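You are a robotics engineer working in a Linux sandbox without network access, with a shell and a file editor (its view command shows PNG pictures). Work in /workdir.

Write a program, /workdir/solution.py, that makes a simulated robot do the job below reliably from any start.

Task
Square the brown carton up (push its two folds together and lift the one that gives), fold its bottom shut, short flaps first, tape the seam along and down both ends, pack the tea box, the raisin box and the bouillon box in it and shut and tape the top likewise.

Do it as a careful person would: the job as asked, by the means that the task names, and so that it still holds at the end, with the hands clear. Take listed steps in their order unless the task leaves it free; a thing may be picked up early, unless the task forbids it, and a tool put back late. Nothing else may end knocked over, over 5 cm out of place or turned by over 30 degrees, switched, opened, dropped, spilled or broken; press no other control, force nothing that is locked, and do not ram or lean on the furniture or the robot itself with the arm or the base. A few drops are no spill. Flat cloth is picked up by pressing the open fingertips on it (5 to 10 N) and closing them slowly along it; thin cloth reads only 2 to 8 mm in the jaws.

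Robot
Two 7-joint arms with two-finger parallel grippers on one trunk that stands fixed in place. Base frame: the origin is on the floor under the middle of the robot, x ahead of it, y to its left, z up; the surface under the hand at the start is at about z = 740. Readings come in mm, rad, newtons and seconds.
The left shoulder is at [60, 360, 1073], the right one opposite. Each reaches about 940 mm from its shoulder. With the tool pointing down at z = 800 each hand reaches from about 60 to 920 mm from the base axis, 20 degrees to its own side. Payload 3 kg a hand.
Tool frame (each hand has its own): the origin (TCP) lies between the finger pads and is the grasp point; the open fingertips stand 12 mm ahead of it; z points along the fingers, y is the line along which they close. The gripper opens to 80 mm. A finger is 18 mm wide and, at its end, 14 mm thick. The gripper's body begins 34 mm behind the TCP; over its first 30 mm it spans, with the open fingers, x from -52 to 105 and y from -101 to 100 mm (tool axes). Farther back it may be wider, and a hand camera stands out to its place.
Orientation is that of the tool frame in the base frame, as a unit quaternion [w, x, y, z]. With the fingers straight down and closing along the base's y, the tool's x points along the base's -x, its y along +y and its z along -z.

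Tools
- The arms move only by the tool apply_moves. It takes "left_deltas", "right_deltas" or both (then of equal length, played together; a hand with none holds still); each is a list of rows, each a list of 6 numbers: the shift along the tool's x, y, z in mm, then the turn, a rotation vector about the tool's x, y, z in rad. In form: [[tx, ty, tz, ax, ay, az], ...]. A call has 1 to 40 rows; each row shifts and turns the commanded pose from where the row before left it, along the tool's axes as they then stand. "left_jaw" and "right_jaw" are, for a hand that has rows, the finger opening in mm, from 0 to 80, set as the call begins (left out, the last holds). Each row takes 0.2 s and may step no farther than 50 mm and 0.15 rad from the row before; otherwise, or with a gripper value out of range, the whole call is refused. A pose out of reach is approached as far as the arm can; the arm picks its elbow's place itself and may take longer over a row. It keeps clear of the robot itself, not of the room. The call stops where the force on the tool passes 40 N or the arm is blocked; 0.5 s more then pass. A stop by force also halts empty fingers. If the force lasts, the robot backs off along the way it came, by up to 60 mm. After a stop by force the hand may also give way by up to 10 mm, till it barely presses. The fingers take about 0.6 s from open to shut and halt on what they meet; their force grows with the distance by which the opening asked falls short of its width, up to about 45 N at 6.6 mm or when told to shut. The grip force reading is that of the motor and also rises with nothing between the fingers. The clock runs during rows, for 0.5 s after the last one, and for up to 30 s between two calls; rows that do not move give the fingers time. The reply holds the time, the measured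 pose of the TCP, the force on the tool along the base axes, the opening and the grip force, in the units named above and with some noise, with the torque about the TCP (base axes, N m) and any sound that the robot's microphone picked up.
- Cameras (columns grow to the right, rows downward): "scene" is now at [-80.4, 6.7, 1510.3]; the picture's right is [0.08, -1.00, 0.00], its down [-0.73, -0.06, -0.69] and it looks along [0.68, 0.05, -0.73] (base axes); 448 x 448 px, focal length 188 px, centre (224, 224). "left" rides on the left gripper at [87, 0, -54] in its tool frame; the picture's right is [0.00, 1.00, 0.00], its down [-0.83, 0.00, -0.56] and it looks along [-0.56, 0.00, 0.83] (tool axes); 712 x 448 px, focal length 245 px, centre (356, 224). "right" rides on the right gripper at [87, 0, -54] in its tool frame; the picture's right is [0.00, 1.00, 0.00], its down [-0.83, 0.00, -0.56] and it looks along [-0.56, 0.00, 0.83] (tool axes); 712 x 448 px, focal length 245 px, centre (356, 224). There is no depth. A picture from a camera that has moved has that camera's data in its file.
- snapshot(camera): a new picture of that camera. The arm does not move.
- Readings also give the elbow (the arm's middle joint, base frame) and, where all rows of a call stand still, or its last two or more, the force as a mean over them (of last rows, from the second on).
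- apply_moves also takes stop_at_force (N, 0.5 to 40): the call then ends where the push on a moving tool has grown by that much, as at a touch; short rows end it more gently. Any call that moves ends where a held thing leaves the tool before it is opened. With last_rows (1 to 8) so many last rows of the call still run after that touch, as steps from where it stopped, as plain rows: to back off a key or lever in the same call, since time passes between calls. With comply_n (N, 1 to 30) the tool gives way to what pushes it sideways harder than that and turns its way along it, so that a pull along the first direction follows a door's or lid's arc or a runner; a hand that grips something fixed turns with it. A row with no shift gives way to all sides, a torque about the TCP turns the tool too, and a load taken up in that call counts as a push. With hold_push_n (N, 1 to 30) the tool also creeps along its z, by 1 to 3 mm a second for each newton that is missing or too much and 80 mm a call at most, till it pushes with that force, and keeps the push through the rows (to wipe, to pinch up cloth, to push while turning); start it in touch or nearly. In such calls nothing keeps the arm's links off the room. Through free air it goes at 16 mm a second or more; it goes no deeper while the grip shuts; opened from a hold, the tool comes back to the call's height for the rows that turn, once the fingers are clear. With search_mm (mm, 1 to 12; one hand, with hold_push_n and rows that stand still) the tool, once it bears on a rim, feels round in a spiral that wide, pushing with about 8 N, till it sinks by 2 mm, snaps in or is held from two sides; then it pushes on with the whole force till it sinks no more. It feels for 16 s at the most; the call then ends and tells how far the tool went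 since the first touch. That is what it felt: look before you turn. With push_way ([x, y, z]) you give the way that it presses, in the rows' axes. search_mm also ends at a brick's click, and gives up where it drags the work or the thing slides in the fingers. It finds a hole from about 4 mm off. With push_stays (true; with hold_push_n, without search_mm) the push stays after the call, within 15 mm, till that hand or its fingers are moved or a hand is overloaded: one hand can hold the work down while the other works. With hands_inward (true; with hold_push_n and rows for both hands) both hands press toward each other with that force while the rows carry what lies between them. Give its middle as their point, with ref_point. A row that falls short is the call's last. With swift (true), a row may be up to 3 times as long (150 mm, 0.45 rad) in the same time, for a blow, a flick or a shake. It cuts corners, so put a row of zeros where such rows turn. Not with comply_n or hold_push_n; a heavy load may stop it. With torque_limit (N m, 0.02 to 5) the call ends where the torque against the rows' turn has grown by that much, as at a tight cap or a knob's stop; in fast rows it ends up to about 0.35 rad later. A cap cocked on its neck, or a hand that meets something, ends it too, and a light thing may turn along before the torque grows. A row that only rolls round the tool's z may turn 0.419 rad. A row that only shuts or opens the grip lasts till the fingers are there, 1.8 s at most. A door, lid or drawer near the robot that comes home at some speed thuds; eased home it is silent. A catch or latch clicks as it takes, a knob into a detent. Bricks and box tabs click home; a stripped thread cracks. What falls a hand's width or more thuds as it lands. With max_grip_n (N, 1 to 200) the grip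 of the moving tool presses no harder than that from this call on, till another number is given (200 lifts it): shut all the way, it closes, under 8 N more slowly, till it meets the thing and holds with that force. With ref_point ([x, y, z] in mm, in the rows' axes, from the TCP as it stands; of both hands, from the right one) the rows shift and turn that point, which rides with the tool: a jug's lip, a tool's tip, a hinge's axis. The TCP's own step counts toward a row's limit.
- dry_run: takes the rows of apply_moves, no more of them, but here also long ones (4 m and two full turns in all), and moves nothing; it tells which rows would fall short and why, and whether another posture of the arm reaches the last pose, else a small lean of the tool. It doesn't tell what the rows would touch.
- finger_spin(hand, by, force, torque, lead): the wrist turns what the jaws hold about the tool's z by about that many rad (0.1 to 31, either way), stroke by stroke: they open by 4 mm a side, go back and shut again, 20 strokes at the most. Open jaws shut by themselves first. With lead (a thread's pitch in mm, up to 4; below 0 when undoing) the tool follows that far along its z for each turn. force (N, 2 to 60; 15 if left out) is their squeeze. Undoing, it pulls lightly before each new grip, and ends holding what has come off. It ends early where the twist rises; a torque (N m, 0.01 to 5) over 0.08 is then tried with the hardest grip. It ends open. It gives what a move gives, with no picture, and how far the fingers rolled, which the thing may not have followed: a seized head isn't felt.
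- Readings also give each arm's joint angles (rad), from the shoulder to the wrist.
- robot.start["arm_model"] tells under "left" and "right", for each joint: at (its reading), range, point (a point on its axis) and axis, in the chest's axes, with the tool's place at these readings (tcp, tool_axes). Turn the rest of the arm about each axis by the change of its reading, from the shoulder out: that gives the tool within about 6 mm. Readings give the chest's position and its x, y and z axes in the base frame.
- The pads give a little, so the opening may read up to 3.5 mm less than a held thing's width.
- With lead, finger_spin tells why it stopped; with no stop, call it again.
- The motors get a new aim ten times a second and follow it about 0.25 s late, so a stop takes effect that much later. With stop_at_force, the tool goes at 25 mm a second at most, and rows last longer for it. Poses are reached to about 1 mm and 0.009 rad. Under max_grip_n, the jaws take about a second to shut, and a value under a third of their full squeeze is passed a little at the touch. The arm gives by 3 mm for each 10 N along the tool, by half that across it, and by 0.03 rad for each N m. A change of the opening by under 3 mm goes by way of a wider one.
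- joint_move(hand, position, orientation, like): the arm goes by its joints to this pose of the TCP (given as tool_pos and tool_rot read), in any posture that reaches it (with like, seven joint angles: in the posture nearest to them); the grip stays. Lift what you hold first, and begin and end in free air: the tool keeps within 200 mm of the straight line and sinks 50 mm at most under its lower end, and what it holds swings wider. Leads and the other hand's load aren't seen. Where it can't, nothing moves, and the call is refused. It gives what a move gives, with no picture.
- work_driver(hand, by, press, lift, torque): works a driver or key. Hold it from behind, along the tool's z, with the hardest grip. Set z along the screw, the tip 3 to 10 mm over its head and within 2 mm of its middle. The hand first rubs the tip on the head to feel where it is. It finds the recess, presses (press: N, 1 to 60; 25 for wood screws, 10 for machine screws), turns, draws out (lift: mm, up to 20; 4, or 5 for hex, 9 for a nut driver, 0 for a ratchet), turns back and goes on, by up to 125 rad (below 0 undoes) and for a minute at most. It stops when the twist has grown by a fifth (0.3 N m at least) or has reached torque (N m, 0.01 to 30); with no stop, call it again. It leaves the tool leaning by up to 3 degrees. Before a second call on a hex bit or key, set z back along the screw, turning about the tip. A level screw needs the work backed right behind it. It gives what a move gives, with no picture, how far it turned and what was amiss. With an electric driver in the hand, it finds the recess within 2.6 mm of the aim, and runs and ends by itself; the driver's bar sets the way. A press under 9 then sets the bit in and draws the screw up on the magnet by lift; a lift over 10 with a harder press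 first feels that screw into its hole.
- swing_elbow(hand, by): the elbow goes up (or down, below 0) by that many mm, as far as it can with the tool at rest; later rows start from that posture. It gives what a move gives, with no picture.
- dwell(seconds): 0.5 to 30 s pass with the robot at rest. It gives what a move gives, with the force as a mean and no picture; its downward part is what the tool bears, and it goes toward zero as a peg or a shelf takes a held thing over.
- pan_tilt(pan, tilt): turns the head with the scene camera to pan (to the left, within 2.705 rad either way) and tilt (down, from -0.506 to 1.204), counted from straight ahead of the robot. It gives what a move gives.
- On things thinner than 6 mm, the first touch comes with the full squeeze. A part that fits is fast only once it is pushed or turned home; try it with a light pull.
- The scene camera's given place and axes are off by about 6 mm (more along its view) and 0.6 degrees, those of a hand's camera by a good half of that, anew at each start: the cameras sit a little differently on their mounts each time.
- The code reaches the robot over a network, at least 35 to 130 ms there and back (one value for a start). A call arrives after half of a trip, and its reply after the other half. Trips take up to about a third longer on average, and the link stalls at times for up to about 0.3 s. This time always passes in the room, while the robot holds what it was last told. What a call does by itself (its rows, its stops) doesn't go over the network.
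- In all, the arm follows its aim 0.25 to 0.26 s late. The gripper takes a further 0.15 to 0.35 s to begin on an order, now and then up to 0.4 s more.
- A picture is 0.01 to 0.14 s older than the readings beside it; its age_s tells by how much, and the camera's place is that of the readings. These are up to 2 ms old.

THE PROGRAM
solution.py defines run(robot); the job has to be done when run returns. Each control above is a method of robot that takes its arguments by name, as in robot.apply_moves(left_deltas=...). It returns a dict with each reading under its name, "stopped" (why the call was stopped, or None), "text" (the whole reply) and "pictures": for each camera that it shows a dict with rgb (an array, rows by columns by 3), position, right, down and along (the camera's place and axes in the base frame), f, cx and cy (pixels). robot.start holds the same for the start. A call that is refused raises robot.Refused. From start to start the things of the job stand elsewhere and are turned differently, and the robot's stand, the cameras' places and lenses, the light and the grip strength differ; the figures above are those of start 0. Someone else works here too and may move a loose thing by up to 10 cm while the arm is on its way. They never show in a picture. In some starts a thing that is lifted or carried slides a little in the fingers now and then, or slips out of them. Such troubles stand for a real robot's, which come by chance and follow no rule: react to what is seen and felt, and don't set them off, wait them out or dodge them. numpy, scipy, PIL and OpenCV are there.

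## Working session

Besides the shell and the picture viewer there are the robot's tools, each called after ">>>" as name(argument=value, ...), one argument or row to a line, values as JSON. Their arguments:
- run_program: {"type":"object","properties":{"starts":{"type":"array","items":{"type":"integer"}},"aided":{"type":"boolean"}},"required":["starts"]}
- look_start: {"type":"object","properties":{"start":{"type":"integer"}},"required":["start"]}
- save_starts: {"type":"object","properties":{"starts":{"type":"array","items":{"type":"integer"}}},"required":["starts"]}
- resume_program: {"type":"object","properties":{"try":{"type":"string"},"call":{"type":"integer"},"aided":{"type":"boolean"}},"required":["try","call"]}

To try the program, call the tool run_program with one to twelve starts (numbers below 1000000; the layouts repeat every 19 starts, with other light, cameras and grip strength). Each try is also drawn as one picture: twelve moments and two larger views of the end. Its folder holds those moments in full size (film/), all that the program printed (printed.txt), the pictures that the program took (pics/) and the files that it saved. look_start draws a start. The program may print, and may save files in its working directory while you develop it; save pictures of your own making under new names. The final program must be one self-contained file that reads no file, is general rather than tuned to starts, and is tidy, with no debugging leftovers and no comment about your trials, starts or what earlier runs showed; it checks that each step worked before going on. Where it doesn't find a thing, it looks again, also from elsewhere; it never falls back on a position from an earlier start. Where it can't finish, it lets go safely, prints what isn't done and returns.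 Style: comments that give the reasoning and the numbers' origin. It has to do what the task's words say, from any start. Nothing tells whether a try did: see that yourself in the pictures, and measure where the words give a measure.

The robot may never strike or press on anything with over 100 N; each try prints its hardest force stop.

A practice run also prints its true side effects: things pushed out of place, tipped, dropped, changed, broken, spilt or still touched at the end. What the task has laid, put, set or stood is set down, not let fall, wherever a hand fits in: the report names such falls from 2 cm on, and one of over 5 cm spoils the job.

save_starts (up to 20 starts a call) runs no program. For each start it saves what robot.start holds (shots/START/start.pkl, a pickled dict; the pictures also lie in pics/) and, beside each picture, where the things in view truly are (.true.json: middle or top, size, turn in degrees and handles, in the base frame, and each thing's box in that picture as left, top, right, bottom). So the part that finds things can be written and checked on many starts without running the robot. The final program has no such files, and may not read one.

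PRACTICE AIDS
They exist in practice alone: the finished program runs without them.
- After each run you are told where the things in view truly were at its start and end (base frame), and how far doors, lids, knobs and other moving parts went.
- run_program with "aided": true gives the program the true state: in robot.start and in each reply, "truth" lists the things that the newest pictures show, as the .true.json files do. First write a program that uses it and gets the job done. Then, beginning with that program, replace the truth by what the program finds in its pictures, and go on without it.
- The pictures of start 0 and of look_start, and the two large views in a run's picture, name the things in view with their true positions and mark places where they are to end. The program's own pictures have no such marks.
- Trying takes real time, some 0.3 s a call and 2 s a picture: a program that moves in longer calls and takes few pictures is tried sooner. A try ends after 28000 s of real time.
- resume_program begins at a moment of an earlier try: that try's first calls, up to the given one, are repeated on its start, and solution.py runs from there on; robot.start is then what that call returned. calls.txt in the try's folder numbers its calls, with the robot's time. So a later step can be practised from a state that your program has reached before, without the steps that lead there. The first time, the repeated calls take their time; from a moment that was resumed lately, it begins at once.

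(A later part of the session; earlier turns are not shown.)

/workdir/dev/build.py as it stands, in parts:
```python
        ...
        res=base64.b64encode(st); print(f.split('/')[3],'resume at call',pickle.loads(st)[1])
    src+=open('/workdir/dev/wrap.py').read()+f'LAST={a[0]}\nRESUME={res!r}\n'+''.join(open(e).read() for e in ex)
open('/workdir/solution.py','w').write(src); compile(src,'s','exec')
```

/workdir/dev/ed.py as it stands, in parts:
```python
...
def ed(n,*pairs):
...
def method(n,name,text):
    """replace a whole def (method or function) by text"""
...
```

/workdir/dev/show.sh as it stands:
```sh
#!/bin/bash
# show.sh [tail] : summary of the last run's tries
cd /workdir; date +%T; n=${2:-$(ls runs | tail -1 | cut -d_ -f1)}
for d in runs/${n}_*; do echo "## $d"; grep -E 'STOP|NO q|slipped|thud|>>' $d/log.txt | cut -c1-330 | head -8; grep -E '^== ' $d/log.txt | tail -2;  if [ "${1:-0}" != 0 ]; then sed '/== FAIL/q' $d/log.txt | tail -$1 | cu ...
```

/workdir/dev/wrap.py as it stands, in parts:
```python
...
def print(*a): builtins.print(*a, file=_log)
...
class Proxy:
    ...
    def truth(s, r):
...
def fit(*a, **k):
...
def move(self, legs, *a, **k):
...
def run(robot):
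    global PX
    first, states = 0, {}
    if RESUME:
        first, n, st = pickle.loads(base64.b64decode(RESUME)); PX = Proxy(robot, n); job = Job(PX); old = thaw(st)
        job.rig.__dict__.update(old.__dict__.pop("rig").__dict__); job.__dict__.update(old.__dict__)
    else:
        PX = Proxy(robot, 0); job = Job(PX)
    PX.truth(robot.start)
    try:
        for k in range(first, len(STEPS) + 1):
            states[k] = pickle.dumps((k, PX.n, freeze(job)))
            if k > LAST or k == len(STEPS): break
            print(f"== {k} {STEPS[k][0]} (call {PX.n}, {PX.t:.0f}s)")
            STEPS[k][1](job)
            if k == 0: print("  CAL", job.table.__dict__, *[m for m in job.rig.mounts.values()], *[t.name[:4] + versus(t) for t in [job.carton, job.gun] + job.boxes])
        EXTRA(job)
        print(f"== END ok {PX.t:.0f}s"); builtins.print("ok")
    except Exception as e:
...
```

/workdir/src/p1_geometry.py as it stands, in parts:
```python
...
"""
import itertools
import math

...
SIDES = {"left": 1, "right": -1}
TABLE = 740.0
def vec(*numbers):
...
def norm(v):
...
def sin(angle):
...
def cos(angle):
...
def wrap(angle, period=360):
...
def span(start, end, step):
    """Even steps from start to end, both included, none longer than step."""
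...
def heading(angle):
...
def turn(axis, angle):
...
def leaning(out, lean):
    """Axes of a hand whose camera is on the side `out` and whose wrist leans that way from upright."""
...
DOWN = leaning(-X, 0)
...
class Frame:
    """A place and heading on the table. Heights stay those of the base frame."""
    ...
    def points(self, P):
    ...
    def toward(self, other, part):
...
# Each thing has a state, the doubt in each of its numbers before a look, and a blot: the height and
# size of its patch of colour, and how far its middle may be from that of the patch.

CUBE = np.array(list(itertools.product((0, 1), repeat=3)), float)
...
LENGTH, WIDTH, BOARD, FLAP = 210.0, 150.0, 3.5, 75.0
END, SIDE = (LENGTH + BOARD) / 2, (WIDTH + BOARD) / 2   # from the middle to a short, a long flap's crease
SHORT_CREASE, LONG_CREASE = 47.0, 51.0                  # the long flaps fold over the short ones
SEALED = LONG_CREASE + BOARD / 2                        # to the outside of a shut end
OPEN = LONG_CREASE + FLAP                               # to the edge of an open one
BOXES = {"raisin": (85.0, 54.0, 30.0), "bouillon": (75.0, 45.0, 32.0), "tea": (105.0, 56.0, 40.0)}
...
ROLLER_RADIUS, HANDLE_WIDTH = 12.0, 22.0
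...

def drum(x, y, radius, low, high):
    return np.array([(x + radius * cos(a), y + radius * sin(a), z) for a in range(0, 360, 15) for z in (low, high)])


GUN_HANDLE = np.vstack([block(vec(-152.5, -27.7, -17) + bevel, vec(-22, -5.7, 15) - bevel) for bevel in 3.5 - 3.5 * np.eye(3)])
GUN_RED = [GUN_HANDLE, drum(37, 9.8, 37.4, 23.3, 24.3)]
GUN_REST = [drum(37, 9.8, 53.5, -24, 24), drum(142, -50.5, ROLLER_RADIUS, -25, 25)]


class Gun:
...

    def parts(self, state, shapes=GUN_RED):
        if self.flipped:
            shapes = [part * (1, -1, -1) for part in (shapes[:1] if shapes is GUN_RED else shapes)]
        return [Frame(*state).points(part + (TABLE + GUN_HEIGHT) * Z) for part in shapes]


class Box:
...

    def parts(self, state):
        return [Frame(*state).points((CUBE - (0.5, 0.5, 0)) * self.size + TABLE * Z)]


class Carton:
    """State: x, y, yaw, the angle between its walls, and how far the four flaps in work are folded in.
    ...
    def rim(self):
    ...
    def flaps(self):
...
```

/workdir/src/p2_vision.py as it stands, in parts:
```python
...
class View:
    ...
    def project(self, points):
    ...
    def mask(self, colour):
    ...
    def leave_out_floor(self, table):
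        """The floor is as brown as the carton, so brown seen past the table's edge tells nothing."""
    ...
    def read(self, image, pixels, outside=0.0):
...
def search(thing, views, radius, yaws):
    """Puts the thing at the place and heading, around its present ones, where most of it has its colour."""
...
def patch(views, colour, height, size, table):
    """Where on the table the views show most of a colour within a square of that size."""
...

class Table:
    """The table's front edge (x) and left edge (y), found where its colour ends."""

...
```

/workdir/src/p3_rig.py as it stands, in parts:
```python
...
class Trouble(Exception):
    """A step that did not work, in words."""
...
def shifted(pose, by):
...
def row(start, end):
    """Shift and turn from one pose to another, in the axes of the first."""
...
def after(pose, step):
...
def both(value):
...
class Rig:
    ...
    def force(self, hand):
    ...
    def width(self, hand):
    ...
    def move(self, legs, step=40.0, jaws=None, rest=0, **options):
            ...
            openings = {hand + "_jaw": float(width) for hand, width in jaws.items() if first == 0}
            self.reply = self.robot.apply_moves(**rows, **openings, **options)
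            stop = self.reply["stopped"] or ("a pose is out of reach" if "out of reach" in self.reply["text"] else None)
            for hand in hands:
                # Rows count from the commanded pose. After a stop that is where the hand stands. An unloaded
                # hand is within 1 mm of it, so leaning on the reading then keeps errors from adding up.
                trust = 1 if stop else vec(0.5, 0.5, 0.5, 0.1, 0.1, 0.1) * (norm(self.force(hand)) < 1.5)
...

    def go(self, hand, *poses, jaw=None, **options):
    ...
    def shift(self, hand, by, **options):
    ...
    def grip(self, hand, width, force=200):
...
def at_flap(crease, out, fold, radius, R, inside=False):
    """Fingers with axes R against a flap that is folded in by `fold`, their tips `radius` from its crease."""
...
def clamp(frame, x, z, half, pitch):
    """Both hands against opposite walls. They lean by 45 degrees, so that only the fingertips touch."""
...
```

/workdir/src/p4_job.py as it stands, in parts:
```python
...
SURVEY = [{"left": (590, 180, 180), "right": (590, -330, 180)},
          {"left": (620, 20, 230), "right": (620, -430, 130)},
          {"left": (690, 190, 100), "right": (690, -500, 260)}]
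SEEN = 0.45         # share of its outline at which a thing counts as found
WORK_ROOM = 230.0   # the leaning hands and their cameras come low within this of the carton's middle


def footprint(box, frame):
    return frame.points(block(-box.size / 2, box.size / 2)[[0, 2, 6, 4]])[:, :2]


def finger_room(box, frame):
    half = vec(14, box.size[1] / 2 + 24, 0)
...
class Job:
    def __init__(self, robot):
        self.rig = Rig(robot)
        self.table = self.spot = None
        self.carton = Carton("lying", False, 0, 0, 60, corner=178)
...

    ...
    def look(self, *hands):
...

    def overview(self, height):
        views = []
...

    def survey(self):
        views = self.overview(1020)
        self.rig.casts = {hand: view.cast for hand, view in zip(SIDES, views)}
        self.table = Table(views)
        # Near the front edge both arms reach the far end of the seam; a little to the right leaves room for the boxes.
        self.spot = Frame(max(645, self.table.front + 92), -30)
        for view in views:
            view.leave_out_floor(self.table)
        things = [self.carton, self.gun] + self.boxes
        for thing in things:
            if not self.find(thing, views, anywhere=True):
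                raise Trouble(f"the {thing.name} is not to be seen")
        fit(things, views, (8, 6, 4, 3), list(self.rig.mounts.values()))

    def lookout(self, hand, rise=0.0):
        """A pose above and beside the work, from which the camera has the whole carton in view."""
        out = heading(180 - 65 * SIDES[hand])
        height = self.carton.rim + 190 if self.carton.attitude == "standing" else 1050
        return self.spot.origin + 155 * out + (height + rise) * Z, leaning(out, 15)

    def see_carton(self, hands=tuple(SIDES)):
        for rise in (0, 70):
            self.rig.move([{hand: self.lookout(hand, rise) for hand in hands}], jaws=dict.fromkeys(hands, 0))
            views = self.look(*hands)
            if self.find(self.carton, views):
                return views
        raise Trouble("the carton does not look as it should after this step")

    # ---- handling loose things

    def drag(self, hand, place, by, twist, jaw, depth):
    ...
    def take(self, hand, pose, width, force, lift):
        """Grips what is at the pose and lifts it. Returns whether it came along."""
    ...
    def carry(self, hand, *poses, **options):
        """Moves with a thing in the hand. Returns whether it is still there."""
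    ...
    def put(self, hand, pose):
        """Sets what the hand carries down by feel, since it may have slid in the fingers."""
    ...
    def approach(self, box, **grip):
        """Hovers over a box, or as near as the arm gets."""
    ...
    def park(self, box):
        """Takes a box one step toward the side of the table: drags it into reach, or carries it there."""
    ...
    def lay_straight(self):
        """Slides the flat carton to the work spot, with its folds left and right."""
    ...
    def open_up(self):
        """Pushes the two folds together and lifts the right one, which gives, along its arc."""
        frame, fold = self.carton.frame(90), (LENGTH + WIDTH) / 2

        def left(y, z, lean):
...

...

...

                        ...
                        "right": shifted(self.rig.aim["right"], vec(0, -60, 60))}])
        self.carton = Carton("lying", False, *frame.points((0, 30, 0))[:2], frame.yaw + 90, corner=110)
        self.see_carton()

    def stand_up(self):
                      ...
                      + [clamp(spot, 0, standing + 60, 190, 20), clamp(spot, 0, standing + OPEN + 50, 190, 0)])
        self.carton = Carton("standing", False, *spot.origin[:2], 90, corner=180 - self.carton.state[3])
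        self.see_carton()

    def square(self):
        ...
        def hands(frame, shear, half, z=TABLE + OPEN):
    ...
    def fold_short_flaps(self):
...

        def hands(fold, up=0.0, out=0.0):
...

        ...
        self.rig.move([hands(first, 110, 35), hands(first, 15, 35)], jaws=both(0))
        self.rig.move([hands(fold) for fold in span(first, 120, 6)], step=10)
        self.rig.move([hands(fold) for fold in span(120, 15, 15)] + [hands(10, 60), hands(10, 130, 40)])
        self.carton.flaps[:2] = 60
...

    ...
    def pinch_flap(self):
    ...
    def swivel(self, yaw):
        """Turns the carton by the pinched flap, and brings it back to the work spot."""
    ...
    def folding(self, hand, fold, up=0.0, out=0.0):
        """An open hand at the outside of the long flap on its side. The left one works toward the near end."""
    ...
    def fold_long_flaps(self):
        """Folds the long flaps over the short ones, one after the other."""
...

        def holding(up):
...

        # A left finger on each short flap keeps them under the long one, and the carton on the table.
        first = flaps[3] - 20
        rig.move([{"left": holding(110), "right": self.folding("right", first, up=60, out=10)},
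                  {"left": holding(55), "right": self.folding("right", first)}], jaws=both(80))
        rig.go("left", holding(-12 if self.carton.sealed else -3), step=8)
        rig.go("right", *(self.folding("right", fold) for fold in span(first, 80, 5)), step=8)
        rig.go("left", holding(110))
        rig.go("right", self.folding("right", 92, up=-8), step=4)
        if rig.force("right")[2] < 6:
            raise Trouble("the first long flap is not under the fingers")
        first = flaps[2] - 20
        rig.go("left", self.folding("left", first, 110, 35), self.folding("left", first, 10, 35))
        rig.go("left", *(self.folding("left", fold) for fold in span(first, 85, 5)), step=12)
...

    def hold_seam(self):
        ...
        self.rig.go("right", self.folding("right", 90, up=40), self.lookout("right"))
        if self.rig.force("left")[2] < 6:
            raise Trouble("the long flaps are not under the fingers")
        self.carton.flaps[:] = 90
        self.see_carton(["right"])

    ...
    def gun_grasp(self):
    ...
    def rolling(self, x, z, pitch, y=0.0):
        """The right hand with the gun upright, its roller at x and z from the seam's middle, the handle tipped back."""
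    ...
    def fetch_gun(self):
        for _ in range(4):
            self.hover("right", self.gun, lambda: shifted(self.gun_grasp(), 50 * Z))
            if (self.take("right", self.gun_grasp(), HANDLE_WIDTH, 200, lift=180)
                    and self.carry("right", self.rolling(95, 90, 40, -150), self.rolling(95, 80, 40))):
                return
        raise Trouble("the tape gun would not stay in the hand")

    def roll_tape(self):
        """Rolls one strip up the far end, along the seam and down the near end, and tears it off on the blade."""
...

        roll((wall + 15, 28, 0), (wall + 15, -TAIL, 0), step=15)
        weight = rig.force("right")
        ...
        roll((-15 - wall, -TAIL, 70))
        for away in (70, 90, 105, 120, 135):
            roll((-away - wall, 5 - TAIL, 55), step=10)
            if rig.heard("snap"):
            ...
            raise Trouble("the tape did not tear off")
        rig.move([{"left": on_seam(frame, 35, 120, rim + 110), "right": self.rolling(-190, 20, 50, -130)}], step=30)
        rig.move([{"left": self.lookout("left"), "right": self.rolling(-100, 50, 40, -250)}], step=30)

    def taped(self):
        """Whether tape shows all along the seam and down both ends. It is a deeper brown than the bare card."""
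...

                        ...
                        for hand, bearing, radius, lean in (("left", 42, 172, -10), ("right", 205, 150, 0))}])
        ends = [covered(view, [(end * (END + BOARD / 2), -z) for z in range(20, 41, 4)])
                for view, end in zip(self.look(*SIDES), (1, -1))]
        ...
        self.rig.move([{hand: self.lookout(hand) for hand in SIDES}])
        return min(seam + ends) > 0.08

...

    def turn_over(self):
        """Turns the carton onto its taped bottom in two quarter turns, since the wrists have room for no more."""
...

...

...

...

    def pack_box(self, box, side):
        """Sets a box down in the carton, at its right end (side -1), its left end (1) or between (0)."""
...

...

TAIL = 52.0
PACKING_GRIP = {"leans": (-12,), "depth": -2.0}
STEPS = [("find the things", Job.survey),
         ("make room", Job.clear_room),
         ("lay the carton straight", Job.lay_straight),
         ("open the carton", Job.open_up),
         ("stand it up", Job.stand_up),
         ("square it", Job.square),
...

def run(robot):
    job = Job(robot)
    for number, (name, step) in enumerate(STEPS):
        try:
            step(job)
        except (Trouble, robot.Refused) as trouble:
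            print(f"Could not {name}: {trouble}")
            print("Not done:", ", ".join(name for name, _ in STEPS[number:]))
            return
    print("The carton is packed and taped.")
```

View /workdir/pics/m.png

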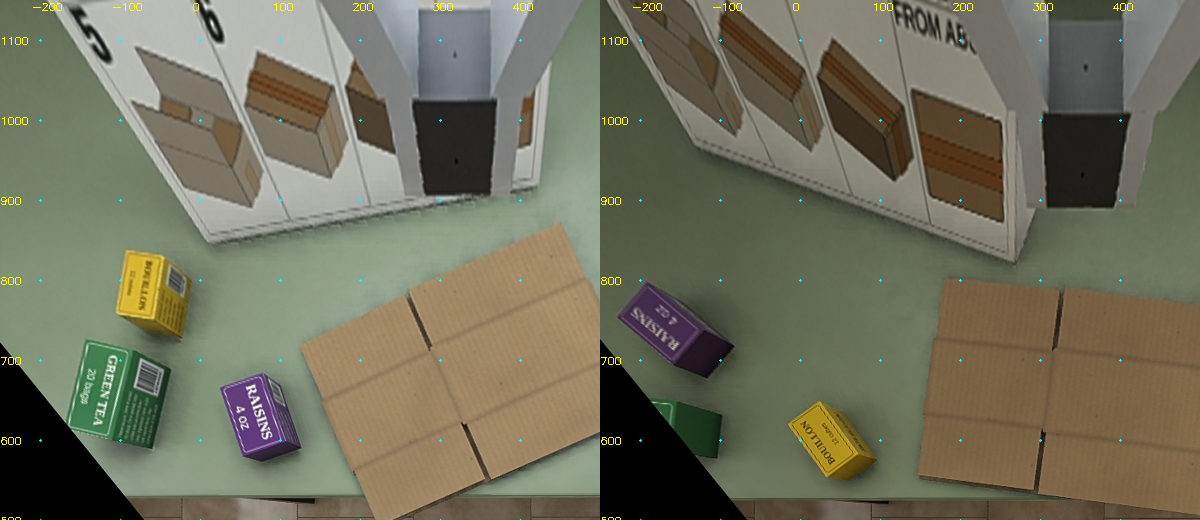

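```bash
cd /workdir/dev; python3 - <<'E'
from ed import *
ed(1,"import itertools\n","import copy\nimport itertools\n",
'''    def parts(self, state, shapes=GUN_RED):
        if self.flipped:
            shapes = [part * (1, -1, -1) for part in (shapes[:1] if shapes is GUN_RED else shapes)]
''','''    def upset(self):
        self.flipped = not self.flipped

    def parts(self, state):
        shapes = [GUN_HANDLE * (1, -1, -1)] if self.flipped else [GUN_HANDLE, GUN_HUB]
''','''GUN_RED = [GUN_HANDLE, drum(37, 9.8, 37.4, 23.3, 24.3)]
GUN_REST = [drum(37, 9.8, 53.5, -24, 24), drum(142, -50.5, ROLLER_RADIUS, -25, 25)]
''','''GUN_HUB = np.array([(37 + 37.4 * cos(angle), 9.8 + 37.4 * sin(angle), 24) for angle in range(0, 360, 15)])
''','''def drum(x, y, radius, low, high):
    return np.array([(x + radius * cos(a), y + radius * sin(a), z) for a in range(0, 360, 15) for z in (low, high)])


''','','''    def parts(self, state):
        return [Frame(*state).points((CUBE''','''    def upset(self):
        self.size = self.size[[0, 2, 1]]

    def parts(self, state):
        return [Frame(*state).points((CUBE''','''    def parts(self, state):
        a, b = X''','''    def upset(self):
        self.flaps[:] = np.minimum(self.flaps, (60, 60, 42, 42))

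    def parts(self, state):
        a, b = X''',"may be from that of the patch.\n","may be from that of the patch. upset() changes\n# it to the other way in which it may be found: fallen on another side, or with its flaps sprung up.\n")
method(4,'find','''
    def find(self, thing, views):
        """Fits the thing where it was last, else near there, else anywhere. Returns whether it is seen."""
        best, found = SEEN, None
        for radius in (0, 40, 120, None):
            for upset in (False, True):
                guess = copy.deepcopy(thing)
                if upset:
                    guess.upset()
                quality = match(guess, views, radius, self.table) - 0.08 * upset
                if quality > best:
                    best, found = quality, guess
                if best > 0.75 and radius == 0:
                    break
            if best > 0.75:
                break
        if found:
            vars(thing).update(vars(found))
        return found is not None
''')
method(4,'overview','')
method(4,'survey','''
    def survey(self):
        """Finds the table's edges and the things on it, and how the cameras sit."""
        things, views = [self.carton, self.gun] + self.boxes, []
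        for offset in (vec(0, 0, 1020), vec(-40, -70, 1110), vec(20, 70, 970)):
            for stops in SURVEY:
                self.rig.move([{hand: (vec(x, y, 0) + offset, leaning(heading(side), 0))
                                for hand, (x, y, side) in stops.items()}], jaws=both(0))
                views = views[-4:] + self.rig.look(*SIDES)
            self.rig.casts = {hand: view.cast for hand, view in zip(SIDES, views)}
            self.table = Table(views)
            for view in views:
                view.leave_out_floor(self.table)
            for thing in things:
                match(thing, views, None, self.table)
            fit(things, views, (10, 8, 6, 4, 3), list(self.rig.mounts.values()))
            missing = [thing.name for thing in things if not self.find(thing, views)]
            if not missing:
                break
        else:
            raise Trouble("not to be seen: " + ", ".join(missing))
        # Near the front edge the arms reach the far end of the seam; to the right there is room for the boxes.
        self.spot = Frame(max(645, self.table.front + 92), -30)
        # The flat carton's outline is the same after a half turn, but the slots between its upper
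        # flaps lie off its middle, away from the fold that gives.
        frame = self.carton.frame()
        ahead, behind = (darkness(views, frame, end * (LENGTH - WIDTH) / 2) for end in (1, -1))
        print("SLOT", round(ahead, 2), round(behind, 2), frame.yaw)
        self.carton.state[2] = 90 + wrap(frame.yaw - 90 + 180 * (behind > ahead))
''')
ed(2,'''class Table:''','''def match(thing, views, radius, table):
    """Fits the thing after a search within that radius of its place, or all over the table for None."""
    if radius is None:
        height, size, radius = thing.blot
        thing.state[:2] = patch(views, thing.colour, height, size, table)
    if radius:
        search(thing, views, radius, range(-180, 180, 8) if isinstance(thing, Gun) else range(-90, 90, 6))
    return fit([thing], views)


def darkness(views, frame, x):
    """How much darker than the card beside it the flat carton's flaps are along a line at that x."""
    rows = [end * y for end in (-1, 1) for y in range(60, 121, 5)]
    grid = frame.points([[(x + across, y, TABLE + 2 * BOARD) for across in range(-12, 13)] for y in rows])
    lines = [view.read(view.rgb, view.project(grid)).mean(axis=2) + 1 for view in views if view.holds(view.project(grid)).all()]
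    return sum(1 - np.median(line.min(axis=1) / np.median(line, axis=1)) for line in lines)


class Table:''')
ed(4,'''        raise Trouble("the carton does not look as it should after this step")
''','''        raise Trouble("the carton does not look as it should")

    def expect(self, carton):
        """Checks by sight that a step has made the carton like this."""
        before, self.carton = self.carton, carton
        try:
            self.see_carton()
            if abs(carton.state[3] - 90) > 45:
                raise Trouble("the carton is not open")
        except Trouble:
            self.carton = before
            raise
''','''        self.carton = Carton("lying", False, *frame.points((0, 30, 0))[:2], frame.yaw + 90, corner=110)
        self.see_carton()
''','''        self.expect(Carton("lying", False, *frame.points((0, 25, 0))[:2], frame.yaw + 90, corner=114))
''','''        self.carton = Carton("standing", False, *spot.origin[:2], 90, corner=180 - self.carton.state[3])
        self.see_carton()
''','''        self.expect(Carton("standing", False, *spot.origin[:2], 92, corner=78))
''','''lifts the right one, which gives, along its arc."""
''','''lifts the right one, which gives, along its arc."""
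        self.lay_straight()
''','''        self.rig.move([hands(fold) for fold in span(first, 120, 6)], step=10)
''','''        self.rig.move([hands(fold) for fold in span(first, 120, 6)], step=10, rest=4)
        self.feel(SIDES, Z, 2, "a short flap")
''','''        if rig.force("right")[2] < 6:
            raise Trouble("the first long flap is not under the fingers")
        first = flaps[2] - 20
''','''        self.feel(["right"], Z, 6, "the first long flap")
        first = min(flaps[2], 10) - 20
''','''        if self.rig.force("left")[2] < 6:
            raise Trouble("the long flaps are not under the fingers")
''','''        self.feel(["left"], Z, 6, "the seam")
''','''        first = flaps[3] - 20
        rig.move([{"left": holding(110), "right": self.folding("right", first, up=60, out=10)},
                  {"left": holding(55), "right": self.folding("right", first)}], jaws=both(80))
        rig.go("left", holding(-12 if self.carton.sealed else -3), step=8)
''','''        first = min(flaps[3], 10) - 20
        rig.move([{"left": holding(110), "right": self.folding("right", first, up=60, out=10)},
                  {"right": self.folding("right", first)}], jaws=both(80))
        if max(flaps[2:]) < 25:
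            rig.go("left", *(holding(up) for up in [80, *span(55, -12 if self.carton.sealed else -3, 8)]))
''','''    # ---- handling loose things
''','''    def feel(self, hands, axis, least, what):
        if min(abs(self.rig.force(hand) @ axis) for hand in hands) < least:
            raise Trouble(f"{what} is not under the fingers")

    # ---- handling loose things
''','''            roll((-away - wall, 5 - TAIL, 55), step=10)''','''            roll((-away - wall, 5 - TAIL, 35), step=12)''',"for away in (70, 90, 105, 120, 135):","for away in (70, 90, 110, 130, 150):",
"self.rolling(-190, 20, 50, -130)","self.rolling(-190, 50, 20, -90)","self.rolling(-100, 50, 40, -250)","self.rolling(-30, 70, 35, -230)",
"TAIL = 52.0","TAIL = 45.0","for z in range(20, 41, 4)","for z in range(16, 33, 4)","min(seam + ends) > 0.08","min(seam + ends) > 0.12",
'''lambda: shifted(self.gun_grasp(), 50 * Z))
            if (self.take("right", self.gun_grasp(), HANDLE_WIDTH, 200, lift=180)
                    and self.carry("right", self.rolling(95, 90, 40, -150), self.rolling(95, 80, 40))):
''','''lambda: shifted(self.gun_grasp(), 50 * Z))
            if self.gun.flipped:
                raise Trouble("the tape gun lies upside down")
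            self.gun_home = self.gun_home or self.gun_grasp()
            if self.take("right", self.gun_grasp(), HANDLE_WIDTH, 200, lift=180):
                self.loads["right"] = self.gun_home
''',"self.table = self.spot = None","self.table = self.spot = self.gun_home = None",
'''        roll((wall + 15, 28, 0),''','''        rig.go("right", self.rolling(95, 90, 40, -150), self.rolling(95, 80, 40), step=30)
        roll((wall + 15, 28, 0),''')
method(4,'tape','''
    def put_gun_back(self):
        """Lays the gun where it was taken from, and picks it up once more if it fell short of there."""
        for _ in range(3):
            if "right" not in self.loads:
                self.fetch_gun()
            self.put("right", self.gun_home)
            self.rig.go("right", shifted(self.gun_home, 170 * Z), jaw=80)
            if self.find(self.gun, self.look("right")):
                miss = row(self.gun_home, self.gun_grasp())
                if norm(miss[:3]) < 25 and norm(miss[3:]) < math.radians(12):
                    self.gun_home = None
                    return
        raise Trouble("the tape gun is not back in its place")

    def tape(self):
        if self.rig.force("left")[2] < 6:
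            self.fold_long_flaps()
        self.fetch_gun()
        self.roll_tape()
        self.put_gun_back()
        if not self.taped():
            raise Trouble("the tape does not cover the seam and both ends")
''')
method(4,'shut','''
    def turn_seam_ahead(self):
        self.pinch_flap()
        self.swivel(0)
''')
method(4,'turn_over','''
    def tip_over(self):
        """Tips the carton toward the robot by a quarter turn, which is all that the wrists have room for."""
        frame, rig, squeeze, on_end = self.carton.frame(), self.rig, SIDE - 3.5, LENGTH / 2 + BOARD
        # Where the hands hold, and how high that is before and after. The second hold is
        # 12 nearer the opening, so that the grippers end clear of the table.
        x, before, below, attitude = {"standing": (0, OPEN, on_end, "on end"),
                                      "on end": (12, on_end, SEALED + 12, "standing")}[self.carton.attitude]
        rig.move([clamp(frame, x, 1020, 170, 10), clamp(frame, x, TABLE + before, 120, 50)], jaws=both(50))
        rig.move([clamp(frame, x, TABLE + before, half, 50) for half in (105, 95, 88, 83, 78, squeeze)], rest=3)
        self.feel(SIDES, Y, 3, "the carton")
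        rig.move([clamp(frame.toward(self.spot, tip / 90), x * (1 - tip / 90), TABLE + 6 + before * cos(tip) + below * sin(tip),
                        squeeze, 50 - tip) for tip in span(0, 90, 6)], step=8)
        rig.move([clamp(self.spot, 0, TABLE + below, half, -40) for half in (squeeze, 83)], step=3)
        rig.move([clamp(self.spot, 0, TABLE + below, 97, -40), clamp(self.spot, 0, 920, 115, -20), clamp(self.spot, 0, 1000, 140, 0)])
        self.expect(Carton(attitude, True, *self.spot.origin[:2], 0))
''')
method(4,'flare','''
    def bend_out(self, frame, hands, half, crease, farthest, leans):
        """Bends flaps outward so far that they stay out, since the hand is wider than the opening."""
        def at(fold, up=0.0):
            lean = np.interp(fold, (-120, 0), leans)
            return {hand: frame.pose(at_flap(vec(0, SIDES[hand] * half, self.carton.middle + crease + up),
                                             SIDES[hand] * Y, fold, 56, leaning(SIDES[hand] * Y, lean), inside=True))
                    for hand in hands}

        self.rig.move([at(4, 70)], jaws=dict.fromkeys(hands, 70))
        self.rig.move([at(fold) for fold in span(4, farthest, 6)], step=10, rest=4)
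        self.feel(hands, Z, 1.5, "a flap")
        self.rig.move([at(fold) for fold in span(farthest, -30, 15)] + [at(-30, 80)])

    def spread_long_flap(self):
        """Bends one long flap out and turns it toward the robot. The other stays upright, to hold the carton by."""
        self.pinch_flap()
        if self.carton.flaps[2] > -40:
            self.bend_out(self.carton.frame(), ["left"], SIDE, LONG_CREASE, -130, (15, 36))
            self.rig.go("left", shifted(self.lookout("left"), 100 * Y))
            self.carton.flaps[2] = -66
        self.swivel(90)

    def spread_short_flaps(self):
        self.bend_out(self.carton.frame(90), SIDES, END, SHORT_CREASE, -120, (25, 25))
        self.carton.flaps[:2] = -60
        self.see_carton()
''')
method(4,'pack_box','''
    def stow(self, box, side):
        """Sets the box in the hand down in the carton: at its right end (side -1), its left end (1) or between (0)."""
        # At the ends the hand rolls by 22 degrees, so that its body clears the end wall.
        roll = 22 * side
        height = TABLE + 2 * BOARD + (box.size[2] + 2) * cos(roll) + box.size[1] / 2 * abs(sin(roll))
        pose = self.carton.frame(90).pose((vec(-4, 48 * side, height), turn(X, roll) @ leaning(-X, -12)))
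        over = shifted(pose, (OVER_FLAPS - height) * Z)
        if self.carry("left", over, shifted(pose, 110 * Z)) and self.carry("left", shifted(pose, -4 * Z), stop_at_force=5):
            if self.rig.pose("left")[0][2] > self.carton.rim - 12:
                raise Trouble(f"the {box.name} does not go down into the carton")
            self.rig.grip("left", box.size[1] + 6)
            del self.loads["left"]
        self.rig.shift("left", (OVER_FLAPS - self.rig.aim["left"][0][2]) * Z)

    def holds(self, box):
        """Whether the box's colour shows on the carton's floor, over at least a third of its smaller face."""
        frame = self.carton.frame(90)
        self.rig.go("left", frame.pose((vec(65, 0, OVER_FLAPS + 30), DOWN)), jaw=80)
        view, = self.look("left")
        floor = frame.points([(x, y, TABLE + 40) for x in range(-74, 75, 2) for y in range(-104, 105, 2)])
        area = 4 * view.read(view.mask(box.colour).astype(np.float32), view.project(floor)).sum()
        print("AREA", box.name, area, box.size[0] * box.size[1], [round(4 * view.read(view.mask(c).astype(np.float32), view.project(floor)).sum()) for c in BOXES])
        return area > box.size[0] * box.size.min() / 3
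''')
method(4,'pack','''
    def pack(self, name, side):
        box = next(box for box in self.boxes if box.colour == name)
        self.rig.move([{hand: shifted(self.lookout(hand), SIDES[hand] * 130 * Y) for hand in SIDES}])
        for _ in range(6):
            hold = self.approach(box, **PACKING_GRIP)
            if hold is None:
                self.park(box)
            elif self.take("left", box.frame().pose(hold), box.size[1], 25, lift=OVER_FLAPS - hold[0][2]):
                self.stow(box, side)
                if self.holds(box):
                    self.see_carton(["left"])
                    self.boxes.remove(box)
                    return
                self.rig.go("left", shifted(self.lookout("left"), 130 * Y))
        raise Trouble(f"the {box.name} is not in the carton")

    # ---- when a step fails

    def let_go(self):
        """Backs both hands out of the work, and sets what they carry down where it came from."""
        for hand in reversed(SIDES):
            if hand in self.loads and self.carry(hand, shifted(self.rig.aim[hand], 120 * Z)):
                self.put(hand, self.loads[hand])
        for hand in SIDES:
            if 1.5 < self.rig.width(hand) < 12:
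                self.rig.grip(hand, 30)
        backed = {hand: shifted(pose, -50 * pose[1][:, 2]) for hand, pose in self.rig.aim.items()}
        self.rig.move([backed, {hand: shifted(pose, max(0, 1050 - pose[0][2]) * Z) for hand, pose in backed.items()}], step=15)

    def attempt(self, name, step):
        """Does a step, and after a mishap takes a fresh look and does it again, twice at most."""
        for _ in range(2):
            try:
                return step()
            except Trouble as trouble:
                print(f"Trying again to {name}: {trouble}")
            self.let_go()
            if self.spot:
                self.see_carton()
        return step()

    def steps(self):
        def shutting(end):
            return [(f"fold the {end}'s short flaps", self.fold_short_flaps),
                    (f"turn the {end}'s seam ahead", self.turn_seam_ahead),
                    (f"fold the {end}'s long flaps", self.fold_long_flaps),
                    (f"tape the {end}", self.tape)]

        return [("find the things", self.survey),
                ("make room", self.clear_room),
                ("open the carton", self.open_up),
                ("stand it up", self.stand_up),
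                ("square it", self.square),
                *shutting("bottom"),
                ("tip the carton on end", self.tip_over),
                ("tip it onto its bottom", self.tip_over),
                ("spread a long flap", self.spread_long_flap),
                ("spread the short flaps", self.spread_short_flaps),
                *((f"pack the {name} box", functools.partial(self.pack, name, side)) for name, side in zip(BOXES, (-1, 1, 0))),
                *shutting("top")]
''')
p='/workdir/src/p4_job.py'; s=open(p).read()
s=s[:s.index('TAIL = 45.0')]+'''def run(robot):
    job = Job(robot)
    steps = job.steps()
    for number, (name, step) in enumerate(steps):
        try:
            job.attempt(name, step)
        except Trouble as trouble:
            print(f"Could not {name}: {trouble}")
            print("Not done:", "; ".join(name for name, _ in steps[number:]))
            try:
                job.let_go()
            except Trouble as hindrance:
                print("Could not clear the hands:", hindrance)
            return
    print("The carton is packed and taped.")
'''
s=s.replace('''SEEN = 0.45 ''','''SEEN = 0.55 ''').replace('''carton's middle


def footprint''','''carton's middle
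OVER_FLAPS = 970.0  # a box carried at this height clears the upright flap
TAIL = 45.0         # the tape goes this far down each end: just short of half the wall, as on the placard
# For packing a box is held by its top 10 mm, with the camera tipped up, so that the hand stays over the rim.
PACKING_GRIP = {"leans": (-12,), "depth": -2.0}


def footprint''').replace("\n\n\n    def survey","\n\n    def survey")
open(p,'w').write(s)
ed(1,"import itertools\n","import functools\nimport itertools\n")
ed(3,'''            self.reply = self.robot.apply_moves(**rows, **openings, **options)
''','''            try:
                self.reply = self.robot.apply_moves(**rows, **openings, **options)
            except self.robot.Refused as refusal:
                raise Trouble(str(refusal)) from refusal
''')
ed('/workdir/dev/wrap.py',"    PX.truth(robot.start)\n","    PX.truth(robot.start); STEPS = job.steps()\n","STEPS[k][1](job)","job.attempt(*STEPS[k])")
E
sed -i "s/STOP|NO q|slipped|thud|>>/STOP|NO q|slipped|thud|>>|Trying/" show.sh; python3 -m pyflakes <(cat ../src/p*.py) 2>&1 | head; ./build.py 99
```

```text
python3.13: No module named pyflakes
```

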